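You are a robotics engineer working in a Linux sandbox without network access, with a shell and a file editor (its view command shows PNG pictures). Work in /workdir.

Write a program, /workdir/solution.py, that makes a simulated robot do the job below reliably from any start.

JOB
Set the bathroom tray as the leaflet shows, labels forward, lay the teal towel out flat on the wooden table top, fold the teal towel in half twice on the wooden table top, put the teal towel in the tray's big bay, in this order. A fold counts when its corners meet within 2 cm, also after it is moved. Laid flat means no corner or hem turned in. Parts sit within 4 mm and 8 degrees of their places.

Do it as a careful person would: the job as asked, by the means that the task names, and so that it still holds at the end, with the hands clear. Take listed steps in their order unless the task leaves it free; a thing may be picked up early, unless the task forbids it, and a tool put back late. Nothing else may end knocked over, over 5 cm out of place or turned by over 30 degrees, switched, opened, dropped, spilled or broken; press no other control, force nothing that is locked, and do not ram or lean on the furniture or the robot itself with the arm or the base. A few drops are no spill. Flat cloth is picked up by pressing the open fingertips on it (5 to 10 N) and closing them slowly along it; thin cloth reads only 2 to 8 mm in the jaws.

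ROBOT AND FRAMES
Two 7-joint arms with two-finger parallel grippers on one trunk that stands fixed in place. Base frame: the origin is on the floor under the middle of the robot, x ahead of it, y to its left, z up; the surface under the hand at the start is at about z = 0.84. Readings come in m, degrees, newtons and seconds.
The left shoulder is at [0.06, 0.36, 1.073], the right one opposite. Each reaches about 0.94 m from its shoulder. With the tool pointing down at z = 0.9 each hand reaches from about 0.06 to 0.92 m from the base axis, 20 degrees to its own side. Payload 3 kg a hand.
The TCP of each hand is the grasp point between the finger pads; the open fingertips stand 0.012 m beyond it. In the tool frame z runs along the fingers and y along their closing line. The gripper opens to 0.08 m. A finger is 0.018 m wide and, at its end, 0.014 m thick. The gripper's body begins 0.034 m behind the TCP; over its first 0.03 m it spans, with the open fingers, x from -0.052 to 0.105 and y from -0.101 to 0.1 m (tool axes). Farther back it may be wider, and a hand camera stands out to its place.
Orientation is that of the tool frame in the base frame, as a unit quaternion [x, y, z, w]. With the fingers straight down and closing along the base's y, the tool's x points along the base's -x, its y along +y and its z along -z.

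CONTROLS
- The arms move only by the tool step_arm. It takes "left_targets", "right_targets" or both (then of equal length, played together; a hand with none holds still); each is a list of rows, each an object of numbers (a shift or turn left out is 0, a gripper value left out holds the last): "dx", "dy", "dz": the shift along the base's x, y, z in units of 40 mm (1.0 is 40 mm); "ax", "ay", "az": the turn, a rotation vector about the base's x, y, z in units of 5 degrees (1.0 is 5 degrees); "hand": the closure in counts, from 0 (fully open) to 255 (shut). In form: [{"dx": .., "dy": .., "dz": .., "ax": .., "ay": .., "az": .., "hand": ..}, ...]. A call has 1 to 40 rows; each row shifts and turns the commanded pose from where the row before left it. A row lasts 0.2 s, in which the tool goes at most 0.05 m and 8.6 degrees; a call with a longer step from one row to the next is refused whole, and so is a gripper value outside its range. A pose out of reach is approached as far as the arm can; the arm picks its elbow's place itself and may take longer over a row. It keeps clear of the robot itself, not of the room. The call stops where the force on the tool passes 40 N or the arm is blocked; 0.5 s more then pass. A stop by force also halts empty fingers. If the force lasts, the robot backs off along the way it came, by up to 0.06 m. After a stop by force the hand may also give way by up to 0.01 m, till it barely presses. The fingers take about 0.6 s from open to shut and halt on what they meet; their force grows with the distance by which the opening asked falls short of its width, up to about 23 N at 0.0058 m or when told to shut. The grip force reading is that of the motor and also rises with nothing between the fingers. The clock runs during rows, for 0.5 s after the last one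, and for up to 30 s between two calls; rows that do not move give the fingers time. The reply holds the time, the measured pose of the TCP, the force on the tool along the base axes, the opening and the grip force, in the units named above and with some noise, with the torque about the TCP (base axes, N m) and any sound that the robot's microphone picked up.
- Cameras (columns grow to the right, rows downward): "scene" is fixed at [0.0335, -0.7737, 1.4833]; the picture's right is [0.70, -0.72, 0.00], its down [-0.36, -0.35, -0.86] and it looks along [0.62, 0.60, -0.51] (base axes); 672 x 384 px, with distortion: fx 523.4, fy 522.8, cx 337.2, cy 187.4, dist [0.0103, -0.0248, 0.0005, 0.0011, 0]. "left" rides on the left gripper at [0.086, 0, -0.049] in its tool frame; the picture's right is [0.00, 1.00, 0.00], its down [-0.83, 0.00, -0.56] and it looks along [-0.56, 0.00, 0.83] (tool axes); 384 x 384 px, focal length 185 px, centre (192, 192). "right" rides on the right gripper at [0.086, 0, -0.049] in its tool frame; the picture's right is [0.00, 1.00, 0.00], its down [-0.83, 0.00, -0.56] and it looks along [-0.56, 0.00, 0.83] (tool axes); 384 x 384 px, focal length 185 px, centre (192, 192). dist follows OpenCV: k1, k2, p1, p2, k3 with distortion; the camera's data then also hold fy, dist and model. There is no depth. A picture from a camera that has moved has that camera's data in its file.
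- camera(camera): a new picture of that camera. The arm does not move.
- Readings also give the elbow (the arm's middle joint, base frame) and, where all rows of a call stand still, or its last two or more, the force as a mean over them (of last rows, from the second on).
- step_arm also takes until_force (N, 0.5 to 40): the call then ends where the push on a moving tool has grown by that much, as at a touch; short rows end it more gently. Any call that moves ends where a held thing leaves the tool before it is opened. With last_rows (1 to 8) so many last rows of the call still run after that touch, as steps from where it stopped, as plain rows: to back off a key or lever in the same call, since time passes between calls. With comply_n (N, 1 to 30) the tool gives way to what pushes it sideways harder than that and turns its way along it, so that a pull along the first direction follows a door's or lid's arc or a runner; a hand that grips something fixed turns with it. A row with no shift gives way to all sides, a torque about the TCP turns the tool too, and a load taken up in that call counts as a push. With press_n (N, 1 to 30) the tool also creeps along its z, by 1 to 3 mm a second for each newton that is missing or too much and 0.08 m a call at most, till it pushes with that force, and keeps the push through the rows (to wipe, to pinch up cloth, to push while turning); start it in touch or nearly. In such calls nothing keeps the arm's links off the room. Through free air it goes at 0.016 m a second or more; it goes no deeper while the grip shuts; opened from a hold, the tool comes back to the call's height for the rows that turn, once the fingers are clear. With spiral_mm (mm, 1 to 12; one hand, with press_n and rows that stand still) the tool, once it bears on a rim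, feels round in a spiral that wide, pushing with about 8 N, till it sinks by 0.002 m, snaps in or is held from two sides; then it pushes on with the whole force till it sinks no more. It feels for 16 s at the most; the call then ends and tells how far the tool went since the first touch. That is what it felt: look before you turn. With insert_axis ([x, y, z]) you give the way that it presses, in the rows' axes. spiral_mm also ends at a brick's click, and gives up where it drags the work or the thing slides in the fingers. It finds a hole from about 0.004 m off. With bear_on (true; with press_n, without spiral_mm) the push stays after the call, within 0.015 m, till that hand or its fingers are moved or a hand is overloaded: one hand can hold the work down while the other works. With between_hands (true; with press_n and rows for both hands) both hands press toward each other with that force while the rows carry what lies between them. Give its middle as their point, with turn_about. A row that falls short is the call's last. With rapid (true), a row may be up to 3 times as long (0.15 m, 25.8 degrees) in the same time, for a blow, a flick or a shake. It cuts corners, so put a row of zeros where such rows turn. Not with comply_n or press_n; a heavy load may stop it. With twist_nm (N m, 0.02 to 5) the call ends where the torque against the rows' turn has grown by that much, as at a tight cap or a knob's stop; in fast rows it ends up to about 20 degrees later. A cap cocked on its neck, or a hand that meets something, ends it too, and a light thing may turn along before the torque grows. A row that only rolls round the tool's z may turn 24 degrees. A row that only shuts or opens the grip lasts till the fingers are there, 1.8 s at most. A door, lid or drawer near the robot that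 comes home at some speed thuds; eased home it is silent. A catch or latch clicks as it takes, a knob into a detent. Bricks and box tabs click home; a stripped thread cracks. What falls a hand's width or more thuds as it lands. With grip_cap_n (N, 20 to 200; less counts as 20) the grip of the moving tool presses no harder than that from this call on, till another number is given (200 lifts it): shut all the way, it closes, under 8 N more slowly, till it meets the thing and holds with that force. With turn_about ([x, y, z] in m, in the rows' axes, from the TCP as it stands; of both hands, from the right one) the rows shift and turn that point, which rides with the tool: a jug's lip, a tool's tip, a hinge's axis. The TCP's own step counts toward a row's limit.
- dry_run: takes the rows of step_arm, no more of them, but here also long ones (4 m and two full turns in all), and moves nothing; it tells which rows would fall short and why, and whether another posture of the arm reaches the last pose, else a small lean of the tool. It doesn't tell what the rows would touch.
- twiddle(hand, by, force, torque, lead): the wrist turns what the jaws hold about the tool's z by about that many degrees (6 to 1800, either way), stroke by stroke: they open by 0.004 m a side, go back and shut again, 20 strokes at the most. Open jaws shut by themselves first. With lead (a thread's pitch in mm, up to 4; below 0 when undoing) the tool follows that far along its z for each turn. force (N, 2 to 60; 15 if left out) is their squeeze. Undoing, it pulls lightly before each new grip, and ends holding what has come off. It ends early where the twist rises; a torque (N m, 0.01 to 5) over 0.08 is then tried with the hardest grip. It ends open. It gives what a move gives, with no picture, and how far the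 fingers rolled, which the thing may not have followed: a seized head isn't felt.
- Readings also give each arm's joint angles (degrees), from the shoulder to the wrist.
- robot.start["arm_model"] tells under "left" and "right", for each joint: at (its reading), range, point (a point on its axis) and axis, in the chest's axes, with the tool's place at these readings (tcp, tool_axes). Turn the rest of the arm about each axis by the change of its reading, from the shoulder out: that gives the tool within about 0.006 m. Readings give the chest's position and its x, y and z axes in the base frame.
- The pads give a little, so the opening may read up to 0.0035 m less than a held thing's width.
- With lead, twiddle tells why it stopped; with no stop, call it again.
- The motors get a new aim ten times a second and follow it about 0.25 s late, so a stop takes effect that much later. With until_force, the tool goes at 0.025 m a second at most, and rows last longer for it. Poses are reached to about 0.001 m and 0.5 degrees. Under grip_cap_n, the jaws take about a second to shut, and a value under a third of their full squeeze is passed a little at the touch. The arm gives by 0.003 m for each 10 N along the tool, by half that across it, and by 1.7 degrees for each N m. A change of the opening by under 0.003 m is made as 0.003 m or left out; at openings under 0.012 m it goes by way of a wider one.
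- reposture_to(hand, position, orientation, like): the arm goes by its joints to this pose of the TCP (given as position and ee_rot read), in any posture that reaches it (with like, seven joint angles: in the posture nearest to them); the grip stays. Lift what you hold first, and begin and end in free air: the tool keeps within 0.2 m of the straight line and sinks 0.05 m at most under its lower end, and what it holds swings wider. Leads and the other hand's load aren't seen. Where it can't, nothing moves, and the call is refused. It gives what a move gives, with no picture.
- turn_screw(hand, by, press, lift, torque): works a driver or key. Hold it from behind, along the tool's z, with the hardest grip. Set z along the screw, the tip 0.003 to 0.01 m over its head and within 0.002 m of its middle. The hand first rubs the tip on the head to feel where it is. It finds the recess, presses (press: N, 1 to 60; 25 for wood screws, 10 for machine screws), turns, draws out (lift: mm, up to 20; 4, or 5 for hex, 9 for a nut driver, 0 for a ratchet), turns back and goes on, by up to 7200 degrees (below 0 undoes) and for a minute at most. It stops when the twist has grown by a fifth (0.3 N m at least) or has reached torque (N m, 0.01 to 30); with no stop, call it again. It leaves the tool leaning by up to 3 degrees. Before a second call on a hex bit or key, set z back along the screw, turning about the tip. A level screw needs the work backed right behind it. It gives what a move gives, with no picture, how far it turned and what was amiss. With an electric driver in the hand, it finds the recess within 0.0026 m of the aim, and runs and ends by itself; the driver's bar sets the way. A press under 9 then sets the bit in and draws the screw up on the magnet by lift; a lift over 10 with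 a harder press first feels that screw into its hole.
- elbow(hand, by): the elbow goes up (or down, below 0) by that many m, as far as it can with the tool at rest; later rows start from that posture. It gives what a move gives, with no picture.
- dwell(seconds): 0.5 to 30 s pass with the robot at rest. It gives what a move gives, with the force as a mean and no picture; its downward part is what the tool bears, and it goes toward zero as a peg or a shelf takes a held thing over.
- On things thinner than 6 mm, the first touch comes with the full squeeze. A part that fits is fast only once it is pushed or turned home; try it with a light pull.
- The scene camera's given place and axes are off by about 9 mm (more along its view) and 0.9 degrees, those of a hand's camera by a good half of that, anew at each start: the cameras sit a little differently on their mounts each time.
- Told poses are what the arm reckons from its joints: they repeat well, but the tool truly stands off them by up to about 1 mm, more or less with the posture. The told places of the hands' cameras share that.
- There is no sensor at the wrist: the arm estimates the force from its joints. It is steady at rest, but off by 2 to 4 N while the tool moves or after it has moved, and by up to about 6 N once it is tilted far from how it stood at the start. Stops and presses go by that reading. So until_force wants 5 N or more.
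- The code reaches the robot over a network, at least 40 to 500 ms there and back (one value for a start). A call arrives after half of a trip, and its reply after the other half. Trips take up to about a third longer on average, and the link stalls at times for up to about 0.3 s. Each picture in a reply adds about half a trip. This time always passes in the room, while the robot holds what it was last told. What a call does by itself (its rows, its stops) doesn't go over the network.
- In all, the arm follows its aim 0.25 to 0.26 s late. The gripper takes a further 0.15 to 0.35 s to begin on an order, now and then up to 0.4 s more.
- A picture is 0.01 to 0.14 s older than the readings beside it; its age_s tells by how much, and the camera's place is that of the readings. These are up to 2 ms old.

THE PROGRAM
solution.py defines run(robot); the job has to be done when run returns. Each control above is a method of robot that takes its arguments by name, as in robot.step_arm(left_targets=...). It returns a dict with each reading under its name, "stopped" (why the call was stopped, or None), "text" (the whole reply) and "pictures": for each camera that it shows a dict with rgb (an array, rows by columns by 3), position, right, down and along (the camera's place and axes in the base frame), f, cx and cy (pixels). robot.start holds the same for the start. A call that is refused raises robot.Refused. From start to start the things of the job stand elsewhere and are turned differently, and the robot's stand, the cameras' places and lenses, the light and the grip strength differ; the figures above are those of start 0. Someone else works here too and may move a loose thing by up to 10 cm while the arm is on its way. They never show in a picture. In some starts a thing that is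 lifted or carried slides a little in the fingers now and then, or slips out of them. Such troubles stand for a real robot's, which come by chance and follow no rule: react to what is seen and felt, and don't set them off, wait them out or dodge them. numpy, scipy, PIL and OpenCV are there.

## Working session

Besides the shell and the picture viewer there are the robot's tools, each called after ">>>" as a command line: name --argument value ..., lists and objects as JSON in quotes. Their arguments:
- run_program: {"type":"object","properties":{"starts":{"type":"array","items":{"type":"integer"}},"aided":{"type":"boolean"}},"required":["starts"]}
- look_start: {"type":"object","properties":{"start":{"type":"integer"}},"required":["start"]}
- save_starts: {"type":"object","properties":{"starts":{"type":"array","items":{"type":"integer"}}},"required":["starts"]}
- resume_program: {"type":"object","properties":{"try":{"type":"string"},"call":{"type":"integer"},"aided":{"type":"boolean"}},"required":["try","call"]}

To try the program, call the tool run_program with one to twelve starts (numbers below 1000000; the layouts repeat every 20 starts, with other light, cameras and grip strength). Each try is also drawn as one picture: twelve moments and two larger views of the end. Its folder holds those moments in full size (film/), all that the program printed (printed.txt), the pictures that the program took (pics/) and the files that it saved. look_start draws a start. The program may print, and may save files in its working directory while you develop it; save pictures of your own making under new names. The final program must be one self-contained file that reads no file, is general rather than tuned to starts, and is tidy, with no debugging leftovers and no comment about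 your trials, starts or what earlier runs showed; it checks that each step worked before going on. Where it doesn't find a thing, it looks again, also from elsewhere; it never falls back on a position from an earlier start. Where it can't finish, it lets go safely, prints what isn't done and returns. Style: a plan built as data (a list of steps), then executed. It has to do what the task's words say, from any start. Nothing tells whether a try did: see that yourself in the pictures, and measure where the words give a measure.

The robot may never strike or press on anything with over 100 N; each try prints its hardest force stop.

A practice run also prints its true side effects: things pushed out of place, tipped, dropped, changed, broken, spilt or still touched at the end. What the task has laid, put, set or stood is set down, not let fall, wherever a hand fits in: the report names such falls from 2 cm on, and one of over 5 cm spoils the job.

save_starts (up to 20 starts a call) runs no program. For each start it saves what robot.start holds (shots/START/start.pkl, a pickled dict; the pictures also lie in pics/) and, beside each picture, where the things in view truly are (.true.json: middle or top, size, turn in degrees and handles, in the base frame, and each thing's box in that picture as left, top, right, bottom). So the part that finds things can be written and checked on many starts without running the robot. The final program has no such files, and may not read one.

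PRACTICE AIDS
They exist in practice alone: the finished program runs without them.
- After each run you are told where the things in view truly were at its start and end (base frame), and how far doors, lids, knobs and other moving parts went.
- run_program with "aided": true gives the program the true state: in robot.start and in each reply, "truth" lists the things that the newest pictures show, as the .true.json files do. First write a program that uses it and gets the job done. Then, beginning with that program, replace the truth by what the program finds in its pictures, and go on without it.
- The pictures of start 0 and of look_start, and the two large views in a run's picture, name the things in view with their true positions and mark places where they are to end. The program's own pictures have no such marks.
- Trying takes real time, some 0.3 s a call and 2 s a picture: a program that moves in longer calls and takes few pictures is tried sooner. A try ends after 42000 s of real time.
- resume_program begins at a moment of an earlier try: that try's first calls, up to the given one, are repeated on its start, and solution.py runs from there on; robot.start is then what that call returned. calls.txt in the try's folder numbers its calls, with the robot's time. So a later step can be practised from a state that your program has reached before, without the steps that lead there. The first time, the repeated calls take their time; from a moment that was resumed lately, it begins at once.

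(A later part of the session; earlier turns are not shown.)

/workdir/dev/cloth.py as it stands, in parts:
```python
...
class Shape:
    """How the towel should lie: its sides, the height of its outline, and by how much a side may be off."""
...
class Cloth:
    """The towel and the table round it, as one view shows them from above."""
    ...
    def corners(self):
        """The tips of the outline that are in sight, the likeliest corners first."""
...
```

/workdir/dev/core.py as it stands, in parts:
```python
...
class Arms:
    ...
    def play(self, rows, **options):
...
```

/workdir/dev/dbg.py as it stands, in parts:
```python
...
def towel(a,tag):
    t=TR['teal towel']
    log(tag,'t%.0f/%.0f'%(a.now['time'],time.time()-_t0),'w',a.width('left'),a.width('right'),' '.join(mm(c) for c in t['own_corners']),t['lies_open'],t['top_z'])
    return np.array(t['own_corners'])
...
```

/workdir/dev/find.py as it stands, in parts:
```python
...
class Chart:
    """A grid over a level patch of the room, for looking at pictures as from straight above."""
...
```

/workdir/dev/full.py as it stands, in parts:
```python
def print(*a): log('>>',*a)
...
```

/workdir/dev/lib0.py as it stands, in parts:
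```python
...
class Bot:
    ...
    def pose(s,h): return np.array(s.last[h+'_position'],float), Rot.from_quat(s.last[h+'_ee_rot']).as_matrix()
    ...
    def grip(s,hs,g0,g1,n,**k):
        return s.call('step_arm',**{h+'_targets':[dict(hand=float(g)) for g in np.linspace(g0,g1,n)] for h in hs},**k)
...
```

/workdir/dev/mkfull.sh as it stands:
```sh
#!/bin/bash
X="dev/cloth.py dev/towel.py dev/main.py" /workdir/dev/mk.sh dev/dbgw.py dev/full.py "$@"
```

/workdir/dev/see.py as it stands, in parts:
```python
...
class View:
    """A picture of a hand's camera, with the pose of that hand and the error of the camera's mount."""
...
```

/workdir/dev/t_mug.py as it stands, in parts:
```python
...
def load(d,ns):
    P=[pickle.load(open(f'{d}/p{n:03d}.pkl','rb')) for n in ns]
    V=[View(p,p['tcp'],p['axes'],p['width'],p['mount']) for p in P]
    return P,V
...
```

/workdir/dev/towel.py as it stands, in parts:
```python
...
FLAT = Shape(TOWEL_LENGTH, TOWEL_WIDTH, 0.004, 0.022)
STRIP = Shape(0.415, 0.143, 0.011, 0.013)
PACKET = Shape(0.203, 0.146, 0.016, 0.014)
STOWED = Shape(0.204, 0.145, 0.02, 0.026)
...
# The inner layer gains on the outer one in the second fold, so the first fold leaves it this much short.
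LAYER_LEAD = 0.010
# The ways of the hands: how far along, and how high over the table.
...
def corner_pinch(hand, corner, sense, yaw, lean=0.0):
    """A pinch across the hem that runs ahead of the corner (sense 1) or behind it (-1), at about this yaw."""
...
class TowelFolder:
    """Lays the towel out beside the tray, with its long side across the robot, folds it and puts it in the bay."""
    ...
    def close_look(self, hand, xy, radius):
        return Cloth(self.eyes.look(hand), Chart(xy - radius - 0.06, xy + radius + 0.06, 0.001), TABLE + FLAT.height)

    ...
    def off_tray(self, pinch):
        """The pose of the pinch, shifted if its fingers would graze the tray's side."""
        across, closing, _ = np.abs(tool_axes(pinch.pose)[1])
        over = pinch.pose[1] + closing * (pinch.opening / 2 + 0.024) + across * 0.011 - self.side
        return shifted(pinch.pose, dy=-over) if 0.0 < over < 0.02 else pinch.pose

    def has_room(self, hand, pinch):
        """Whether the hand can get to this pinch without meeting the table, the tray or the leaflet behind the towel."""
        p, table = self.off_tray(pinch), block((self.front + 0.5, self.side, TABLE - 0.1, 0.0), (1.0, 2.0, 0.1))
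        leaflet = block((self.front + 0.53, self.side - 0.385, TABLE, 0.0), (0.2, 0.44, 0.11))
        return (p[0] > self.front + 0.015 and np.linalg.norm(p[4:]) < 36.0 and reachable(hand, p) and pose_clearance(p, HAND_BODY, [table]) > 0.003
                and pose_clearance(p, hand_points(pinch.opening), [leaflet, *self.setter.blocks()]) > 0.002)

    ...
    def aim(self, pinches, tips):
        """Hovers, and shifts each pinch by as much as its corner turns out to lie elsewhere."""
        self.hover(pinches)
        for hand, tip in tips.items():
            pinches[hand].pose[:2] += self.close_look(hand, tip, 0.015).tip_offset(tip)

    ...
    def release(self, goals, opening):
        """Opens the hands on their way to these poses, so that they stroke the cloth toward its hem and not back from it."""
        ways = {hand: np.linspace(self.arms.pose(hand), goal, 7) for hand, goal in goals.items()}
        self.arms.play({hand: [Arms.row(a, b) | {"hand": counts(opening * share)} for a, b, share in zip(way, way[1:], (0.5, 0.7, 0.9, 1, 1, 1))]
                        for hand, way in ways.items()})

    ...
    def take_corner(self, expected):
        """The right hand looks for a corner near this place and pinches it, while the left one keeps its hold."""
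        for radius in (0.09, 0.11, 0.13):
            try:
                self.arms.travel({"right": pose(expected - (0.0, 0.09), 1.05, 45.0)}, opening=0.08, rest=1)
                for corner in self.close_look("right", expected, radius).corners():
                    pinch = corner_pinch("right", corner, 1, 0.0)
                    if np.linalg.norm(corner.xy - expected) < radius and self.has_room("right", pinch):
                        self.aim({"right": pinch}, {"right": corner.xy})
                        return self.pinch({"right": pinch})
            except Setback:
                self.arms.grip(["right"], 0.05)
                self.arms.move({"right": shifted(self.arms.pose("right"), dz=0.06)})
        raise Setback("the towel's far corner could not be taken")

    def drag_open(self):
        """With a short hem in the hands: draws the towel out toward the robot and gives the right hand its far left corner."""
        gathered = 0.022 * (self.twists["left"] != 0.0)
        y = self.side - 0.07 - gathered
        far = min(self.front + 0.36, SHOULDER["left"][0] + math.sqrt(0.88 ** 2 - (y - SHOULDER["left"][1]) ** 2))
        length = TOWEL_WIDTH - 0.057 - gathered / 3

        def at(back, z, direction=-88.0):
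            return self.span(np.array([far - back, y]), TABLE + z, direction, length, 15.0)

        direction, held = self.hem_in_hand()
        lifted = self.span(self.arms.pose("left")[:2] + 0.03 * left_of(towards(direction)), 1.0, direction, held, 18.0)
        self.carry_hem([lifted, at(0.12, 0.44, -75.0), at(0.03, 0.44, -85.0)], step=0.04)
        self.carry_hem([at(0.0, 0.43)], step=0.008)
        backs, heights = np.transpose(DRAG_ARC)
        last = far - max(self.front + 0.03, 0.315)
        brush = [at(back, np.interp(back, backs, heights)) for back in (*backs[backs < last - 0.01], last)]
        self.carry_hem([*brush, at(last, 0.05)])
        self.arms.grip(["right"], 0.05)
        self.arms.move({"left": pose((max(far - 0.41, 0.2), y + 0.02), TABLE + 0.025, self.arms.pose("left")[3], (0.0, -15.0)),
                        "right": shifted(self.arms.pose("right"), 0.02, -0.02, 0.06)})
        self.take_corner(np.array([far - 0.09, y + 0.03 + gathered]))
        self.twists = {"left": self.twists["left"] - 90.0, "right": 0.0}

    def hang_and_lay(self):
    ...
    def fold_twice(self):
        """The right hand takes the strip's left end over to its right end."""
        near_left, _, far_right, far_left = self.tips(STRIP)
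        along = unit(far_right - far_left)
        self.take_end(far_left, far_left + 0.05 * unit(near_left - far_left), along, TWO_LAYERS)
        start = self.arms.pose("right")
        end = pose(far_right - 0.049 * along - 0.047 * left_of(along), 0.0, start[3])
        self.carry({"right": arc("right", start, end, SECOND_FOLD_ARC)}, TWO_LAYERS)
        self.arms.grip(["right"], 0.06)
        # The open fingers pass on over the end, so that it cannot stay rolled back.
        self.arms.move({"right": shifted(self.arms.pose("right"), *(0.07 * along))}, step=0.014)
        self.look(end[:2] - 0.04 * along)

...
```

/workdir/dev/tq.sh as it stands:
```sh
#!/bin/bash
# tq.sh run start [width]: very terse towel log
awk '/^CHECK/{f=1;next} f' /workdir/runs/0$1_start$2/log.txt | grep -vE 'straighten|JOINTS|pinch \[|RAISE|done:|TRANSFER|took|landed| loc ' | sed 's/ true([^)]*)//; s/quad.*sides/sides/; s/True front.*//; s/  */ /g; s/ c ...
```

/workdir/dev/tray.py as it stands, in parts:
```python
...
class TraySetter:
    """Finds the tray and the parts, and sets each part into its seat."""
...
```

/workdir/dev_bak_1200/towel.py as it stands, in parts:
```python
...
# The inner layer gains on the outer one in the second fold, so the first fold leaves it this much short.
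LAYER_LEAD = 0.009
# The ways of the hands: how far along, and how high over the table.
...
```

View /workdir/v/a.png

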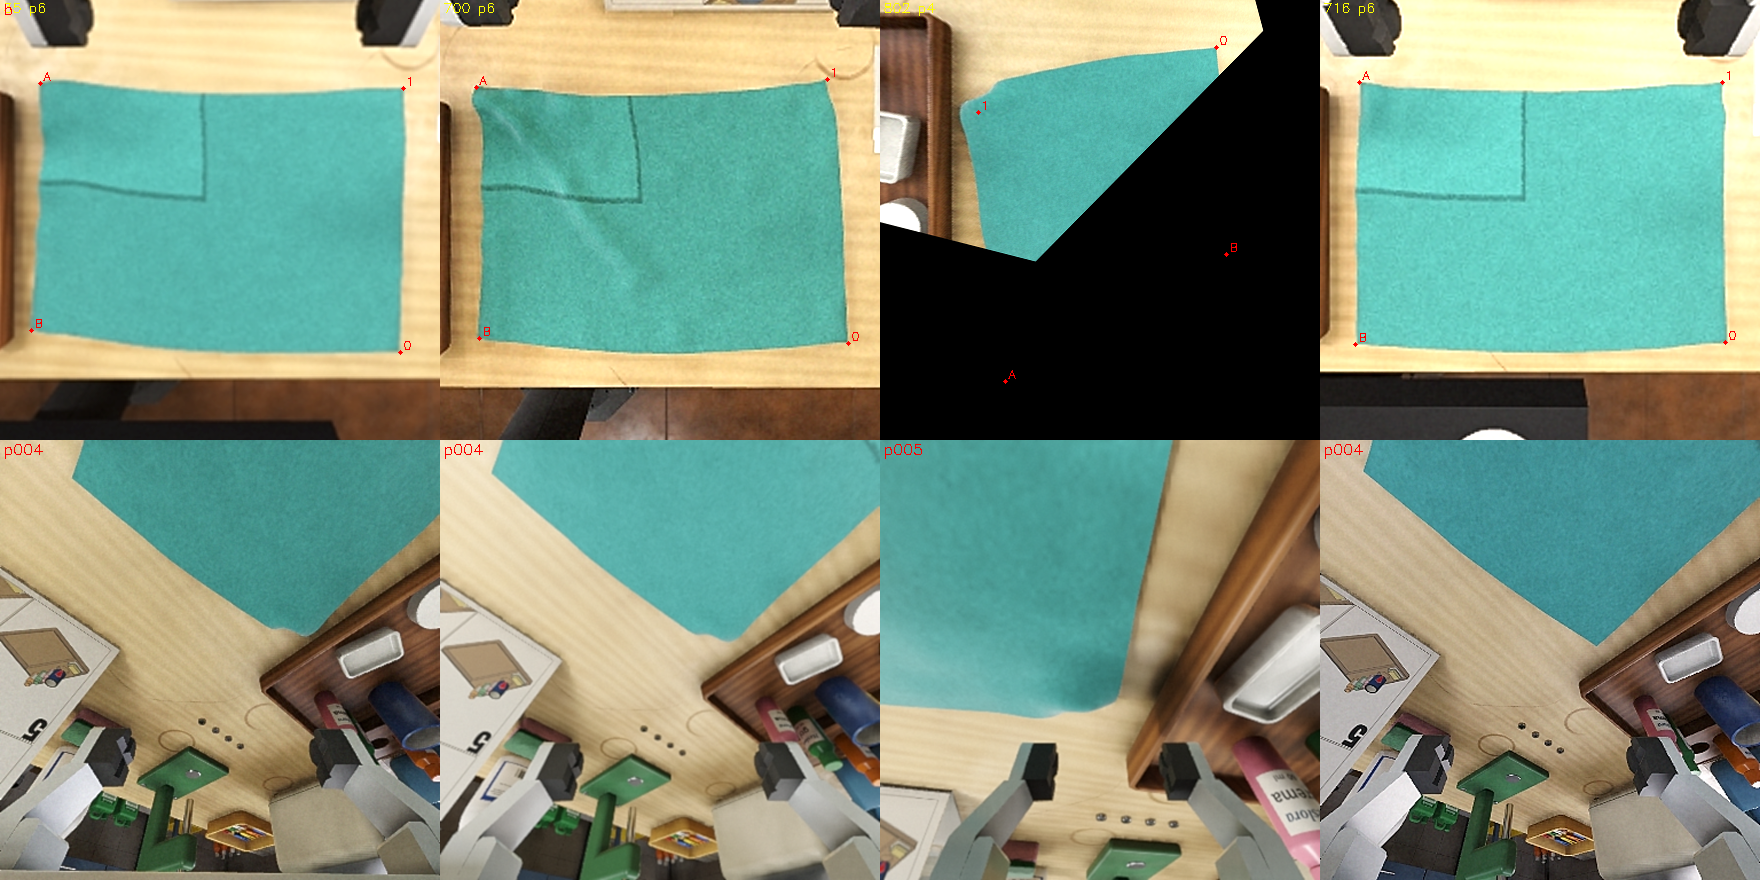

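```bash
cd /workdir; python3 - <<'E'
import pickle
for r,s,n in [(55,35,6),(55,700,6),(55,716,6),(55,300,6),(54,806,43),(54,813,52),(54,815,49),(54,818,59),(54,802,57),(54,819,44),(54,801,57)]:
    t=pickle.load(open(f'runs/0{r}_start{s}/p{n:03d}.pkl','rb'))['truth']['teal towel']
    print(s,{k:v for k,v in t.items() if k not in('own_corners','name','box')})
E
dev/tq.sh 55 716 700; dev/tq.sh 55 636 700;  dev/tq.sh 55 815 700
```

```text
35 {'centre': [0.505, -0.321, 0.843], 'corners': [[0.379, -0.109, 0.843], [0.354, -0.523, 0.843], [0.651, -0.527, 0.843], [0.657, -0.119, 0.843]], 'top_z': 0.851, 'lies_open': 0.98}
700 {'centre': [0.565, -0.275, 0.843], 'corners': [[0.43, -0.072, 0.843], [0.425, -0.487, 0.843], [0.721, -0.462, 0.845], [0.712, -0.07, 0.846]], 'top_z': 0.854, 'lies_open': 0.96}
716 {'centre': [0.448, -0.428, 0.843], 'corners': [[0.306, -0.221, 0.843], [0.308, -0.636, 0.843], [0.599, -0.631, 0.847], [0.6, -0.225, 0.843]], 'top_z': 0.849, 'lies_open': 0.99}
300 {'centre': [0.548, -0.282, 0.843], 'corners': [[0.409, -0.074, 0.843], [0.399, -0.487, 0.843], [0.696, -0.486, 0.843], [0.702, -0.076, 0.843]], 'top_z': 0.847, 'lies_open': 1.0}
806 {'centre': [0.504, -0.323, 0.843], 'corners': [[0.376, -0.116, 0.843], [0.356, -0.529, 0.843], [0.646, -0.518, 0.85], [0.647, -0.118, 0.843]], 'top_z': 0.857, 'lies_open': 0.96}
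813 {'centre': [0.506, -0.325, 0.843], 'corners': [[0.372, -0.117, 0.843], [0.362, -0.529, 0.843], [0.652, -0.524, 0.846], [0.663, -0.127, 0.843]], 'top_z': 0.853, 'lies_open': 0.97}
815 {'centre': [0.505, -0.328, 0.843], 'corners': [[0.351, -0.529, 0.843], [0.647, -0.536, 0.843], [0.661, -0.133, 0.843], [0.378, -0.115, 0.843]], 'top_z': 0.852, 'lies_open': 0.98}
818 {'centre': [0.501, -0.23, 0.843], 'corners': [[0.368, -0.021, 0.843], [0.35, -0.436, 0.843], [0.648, -0.433, 0.843], [0.653, -0.027, 0.843]], 'top_z': 0.852, 'lies_open': 0.99}
802 {'centre': [0.446, -0.377, 0.843], 'corners': [[0.302, -0.172, 0.843], [0.302, -0.583, 0.843], [0.599, -0.583, 0.843], [0.597, -0.173, 0.843]], 'top_z': 0.85, 'lies_open': 1.0}
819 {'centre': [0.551, -0.27, 0.843], 'corners': [[0.422, -0.063, 0.843], [0.402, -0.476, 0.843], [0.699, -0.468, 0.846], [0.694, -0.066, 0.844]], 'top_z': 0.858, 'lies_open': 0.97}
801 {'centre': [0.453, -0.376, 0.843], 'corners': [[0.324, -0.166, 0.843], [0.302, -0.58, 0.843], [0.6, -0.581, 0.843], [0.577, -0.172, 0.85]], 'top_z': 0.859, 'lies_open': 0.96}
 p1 look t28 (541 -348) (467 -422) (289 -402) (469 -599) 0.35| sides (201 200 116 266) bow 57 area 387 |TAKE short (309 -428) (457 -577)| p2 tip (0 1)| p3 tip (2 -2)|  6 46P|DRAG_OPEN|  48 46|  48 46|  48 46|TAKE_CORNER| p5 tip (1 0)|  74P|HANG_AND_LAY|  48 67| stretch True 0.3683|  48 53| p7 look t94 (308 -636) (599 -631 847) (600 -225) (306 -221) 0.99| sides (413 288 401 292) bow 11 area 1191 |FOLD_ONCE| p8 tip (-1 1)| p9 tip (-1 1)|  7 77P|  67 72| p10 look t114 (605 -640 859) (600 -632 848) (599 -223) (602 -233 853) 0.51| sides (421 147 413 147) bow 10 area 591 |FOLD_TWICE| p11 tip (10 5)| p11 hem (552 -226) shift -4|  94P|  74| p12 look t130 (605 -644 849) (599 -635) (602 -630 860) (603

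 p1 look t27 (541 -348) (467 -422) (289 -402) (469 -599) 0.35| sides (201 203 114 266) bow 56 area 387 |TAKE short (307 -428) (456 -576)| p2 tip (1 5)| p3 tip (2 -1)|  45 38P|DRAG_OPEN|  42 38|  42 38|  42 38|TAKE_CORNER| p5 tip (4 -1)|  48P|HANG_AND_LAY|  42 42| stretch True 0.3459|  42 42| p6 look t87 (299 -627) (591 -627) (593 -221) (304 -212) 0.99| sides (412 287 405 289) bow 10 area 1187 |FOLD_ONCE| p7 tip (1 5)| p8 tip (-1 1)|  42 54P|  42 54| p9 look t107 (595 -641 858) (598 -628) (591 -218) (594 -234 854) 0.51| sides (415 142 416 147) bow 8 area 580 |FOLD_TWICE| p10 tip (13 -2)| p10 hem (542 -224) shift -5|  74P|  64| p11 look t124 (597 -641 848) (598 -629) (595 -631 861) (597 -638 8

 p1 look t28 (591 -248) (517 -322) (339 -302) (519 -499) 0.35| sides (200 199 115 266) bow 55 area 382 |TAKE short (372 -319) (508 -475)| p2 tip (-3 2)| p3 tip (1 -2)|  52 41P|DRAG_OPEN|  48 41|  44 41|  44 41|TAKE_CORNER| p5 tip (1 -1)|  48P|HANG_AND_LAY|  44 41| stretch False 0.3761|  44 41| p6 look t85 (355 -541) (652 -543) (653 -131 844) (358 -129) 1| sides (407 293 409 291) bow 8 area 1203 |FOLD_ONCE| p7 tip (-2 3)| p8 tip (-2 -1)|  44 44P|  44 44| p9 look t107 (656 -549 859) (651 -545) (649 -129) (653 -141 854) 0.51| sides (421 148 412 145) bow 8 area 585 |FOLD_TWICE| p10 tip (12 2)| p10 hem (603 -133) shift -4|  78P|  67| p11 look t126 (658 -550 849) (651 -545) (655 -538 862) (655 -55
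```

```bash
cd /workdir; python3 - <<'E'
p='dev/towel.py'; s=open(p).read()
def rep(a,b):
    global s
    assert s.count(a)==1,(a,s.count(a)); s=s.replace(a,b)
rep("LAYER_LEAD = 0.010","LAYER_LEAD = 0.009")
rep("STRIP = Shape(0.415, 0.143, 0.011, 0.013)","STRIP = Shape(0.413, 0.144, 0.011, 0.019)")
rep("PACKET = Shape(0.203, 0.146, 0.016, 0.014)","PACKET = Shape(0.203, 0.146, 0.016, 0.017)")
rep("far_right - 0.049 * along","far_right - 0.0515 * along")
rep("y = self.side - 0.07 - gathered","y = self.side - 0.08 - gathered")
rep('''        """The right hand looks for a corner near this place and pinches it, while the left one keeps its hold."""''',
    '''        """The right hand looks for a corner near this place and pinches it, while the left one keeps its hold; tells at which yaw."""''')
rep('''                for corner in self.close_look("right", expected, radius).corners():
                    pinch = corner_pinch("right", corner, 1, 0.0)
                    if np.linalg.norm(corner.xy - expected) < radius and self.has_room("right", pinch):
                        self.aim({"right": pinch}, {"right": corner.xy})
                        return self.pinch({"right": pinch})
''','''                corners = self.close_look("right", expected, radius).corners()
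                for corner, (sense, yaw) in itertools.product(corners, ((1, 0.0), (-1, 90.0))):
                    pinch = corner_pinch("right", corner, sense, yaw)
                    if np.linalg.norm(corner.xy - expected) < radius and self.has_room("right", pinch):
                        self.aim({"right": pinch}, {"right": corner.xy})
                        self.pinch({"right": pinch})
                        return yaw
''')
rep('''        self.take_corner(np.array([far - 0.09, y + 0.03 + gathered]))
        self.twists = {"left": self.twists["left"] - 90.0, "right": 0.0}
''','''        self.twists = {"left": self.twists["left"] - 90.0, "right": self.take_corner(np.array([far - 0.09, y + 0.03 + gathered]))}
''')
rep('''        ways = {hand: np.linspace(self.arms.pose(hand), goal, 7) for hand, goal in goals.items()}
        self.arms.play(''','''        ways = {hand: np.linspace(self.arms.pose(hand), goal, 7) for hand, goal in goals.items()}
        self.arms.grip(goals, max(*map(self.arms.width, goals), 0.006) + 0.006)
        self.arms.play(''')
open(p,'w').write(s)
E
cat > dev/t_c1.py <<'E'
import sys,pickle
exec(''.join(open(f'dev/{n}.py').read() for n in ('core','see','find','room','tray','cloth','towel')))
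p=pickle.load(open('runs/055_start802/p004.pkl','rb')); V=View(p,p['tcp'],p['axes'],p['width'],p['mount'])
T=TraySetter(None,None); T.tray=T.first_tray=np.array([.455,.01,.84,0]); W=TowelFolder(None,None,T); W.front=.274
e=np.array([.274+.27,-.14-.04]); c=Cloth(V,Chart(e-.15,e+.15,.001),.844)
for k in c.corners():
    for sense,yaw in ((1,0.),(-1,90.)):
        q=corner_pinch('right',k,sense,yaw); print(np.round(k.xy,3),round(k.flaw,1),np.round(k.ahead,2),np.round(k.behind,2),np.round(q.pose,3),W.has_room('right',q),np.round(W.off_tray(q)-q.pose,3)[1])
E
python3 dev/t_c1.py
```

```text
[ 0.394 -0.172] 0.6 [ 0. -1.] [0.99 0.17] [  0.407  -0.198   0.855 -90.      0.      0.   ] True 0.0
[ 0.394 -0.172] 0.6 [ 0. -1.] [0.99 0.17] [ 0.422 -0.18   0.855  9.905  0.     0.   ] True -0.009
[ 0.555 -0.33 ] 0.6 [-0.17  0.98] [-1. -0.] [  0.537  -0.303   0.855 -79.943   0.      0.   ] True 0.0
[ 0.555 -0.33 ] 0.6 [-0.17  0.98] [-1. -0.] [ 0.525 -0.317  0.855  0.     0.     0.   ] True 0.0
[ 0.497 -0.146] 1.0 [-0.95 -0.31] [ 0.42 -0.91] [ 0.476 -0.166  0.855 18.317  0.     0.   ] False 0.0
[ 0.497 -0.146] 1.0 [-0.95 -0.31] [ 0.42 -0.91] [  0.496  -0.175   0.855 114.864   0.      0.   ] True 0.0
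```

```bash
cd /workdir; ls; wc -l dev/{core,see,find,room,tray,cloth,towel,main}.py; cat dev/mkfull.sh; cat dev/full.py
```

```text
__pycache__
dev
dev_bak_0430
dev_bak_1200
pics
runs
shots
solution.py
start0
v
   218 dev/core.py
   149 dev/see.py
   383 dev/find.py
   106 dev/room.py
   546 dev/tray.py
   136 dev/cloth.py
   477 dev/towel.py
    63 dev/main.py
  2078 total
#!/bin/bash
X="dev/cloth.py dev/towel.py dev/main.py" /workdir/dev/mk.sh dev/dbgw.py dev/full.py "$@"
def print(*a): log('>>',*a)
_si=Setback.__init__
def _sinit(s,*a):
    _si(s,*a); log('   RAISE',[f.name+':%d'%f.lineno for f in traceback.extract_stack()[-6:-1] if f.name!='g'])
Setback.__init__=_sinit
wrapm(TraySetter,'check',lambda s,r,p: log('CHECK t%.0f/%.0f'%(s.arms.now['time'],time.time()-_t0),*[terr(p,s.seat(p)) for p in PARTS]))
for _c in (TraySetter,TowelFolder): wrapm(_c,'let_go',None,lambda s: (log('   at',*[np.round(s.arms.pose(h)*[1e3,1e3,1e3,1,1,1]).astype(int) for h in HANDS],*[s.arms.width(h) for h in HANDS]),snap(s.arms,'fail')))
_mp=make_plan
def make_plan(*a):
    P=_mp(*a)
    for s in P[-4:]: s.tries=4
    return P
_c2=Arms.call
def _limit(s,c,**k):
    if time.time()-_t0>7000 and not MOCK: raise RuntimeError('real time is up')
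    return _c2(s,c,**k)
Arms.call=_limit
_run=run
def run(robot):
    for t in robot.start.get('truth') or []: TR[t['name']]=t
    try: _run(robot)
    except Exception:
        log(traceback.format_exc())
        if MOCK: raise
    log('END real %.0f'%(time.time()-_t0))
```

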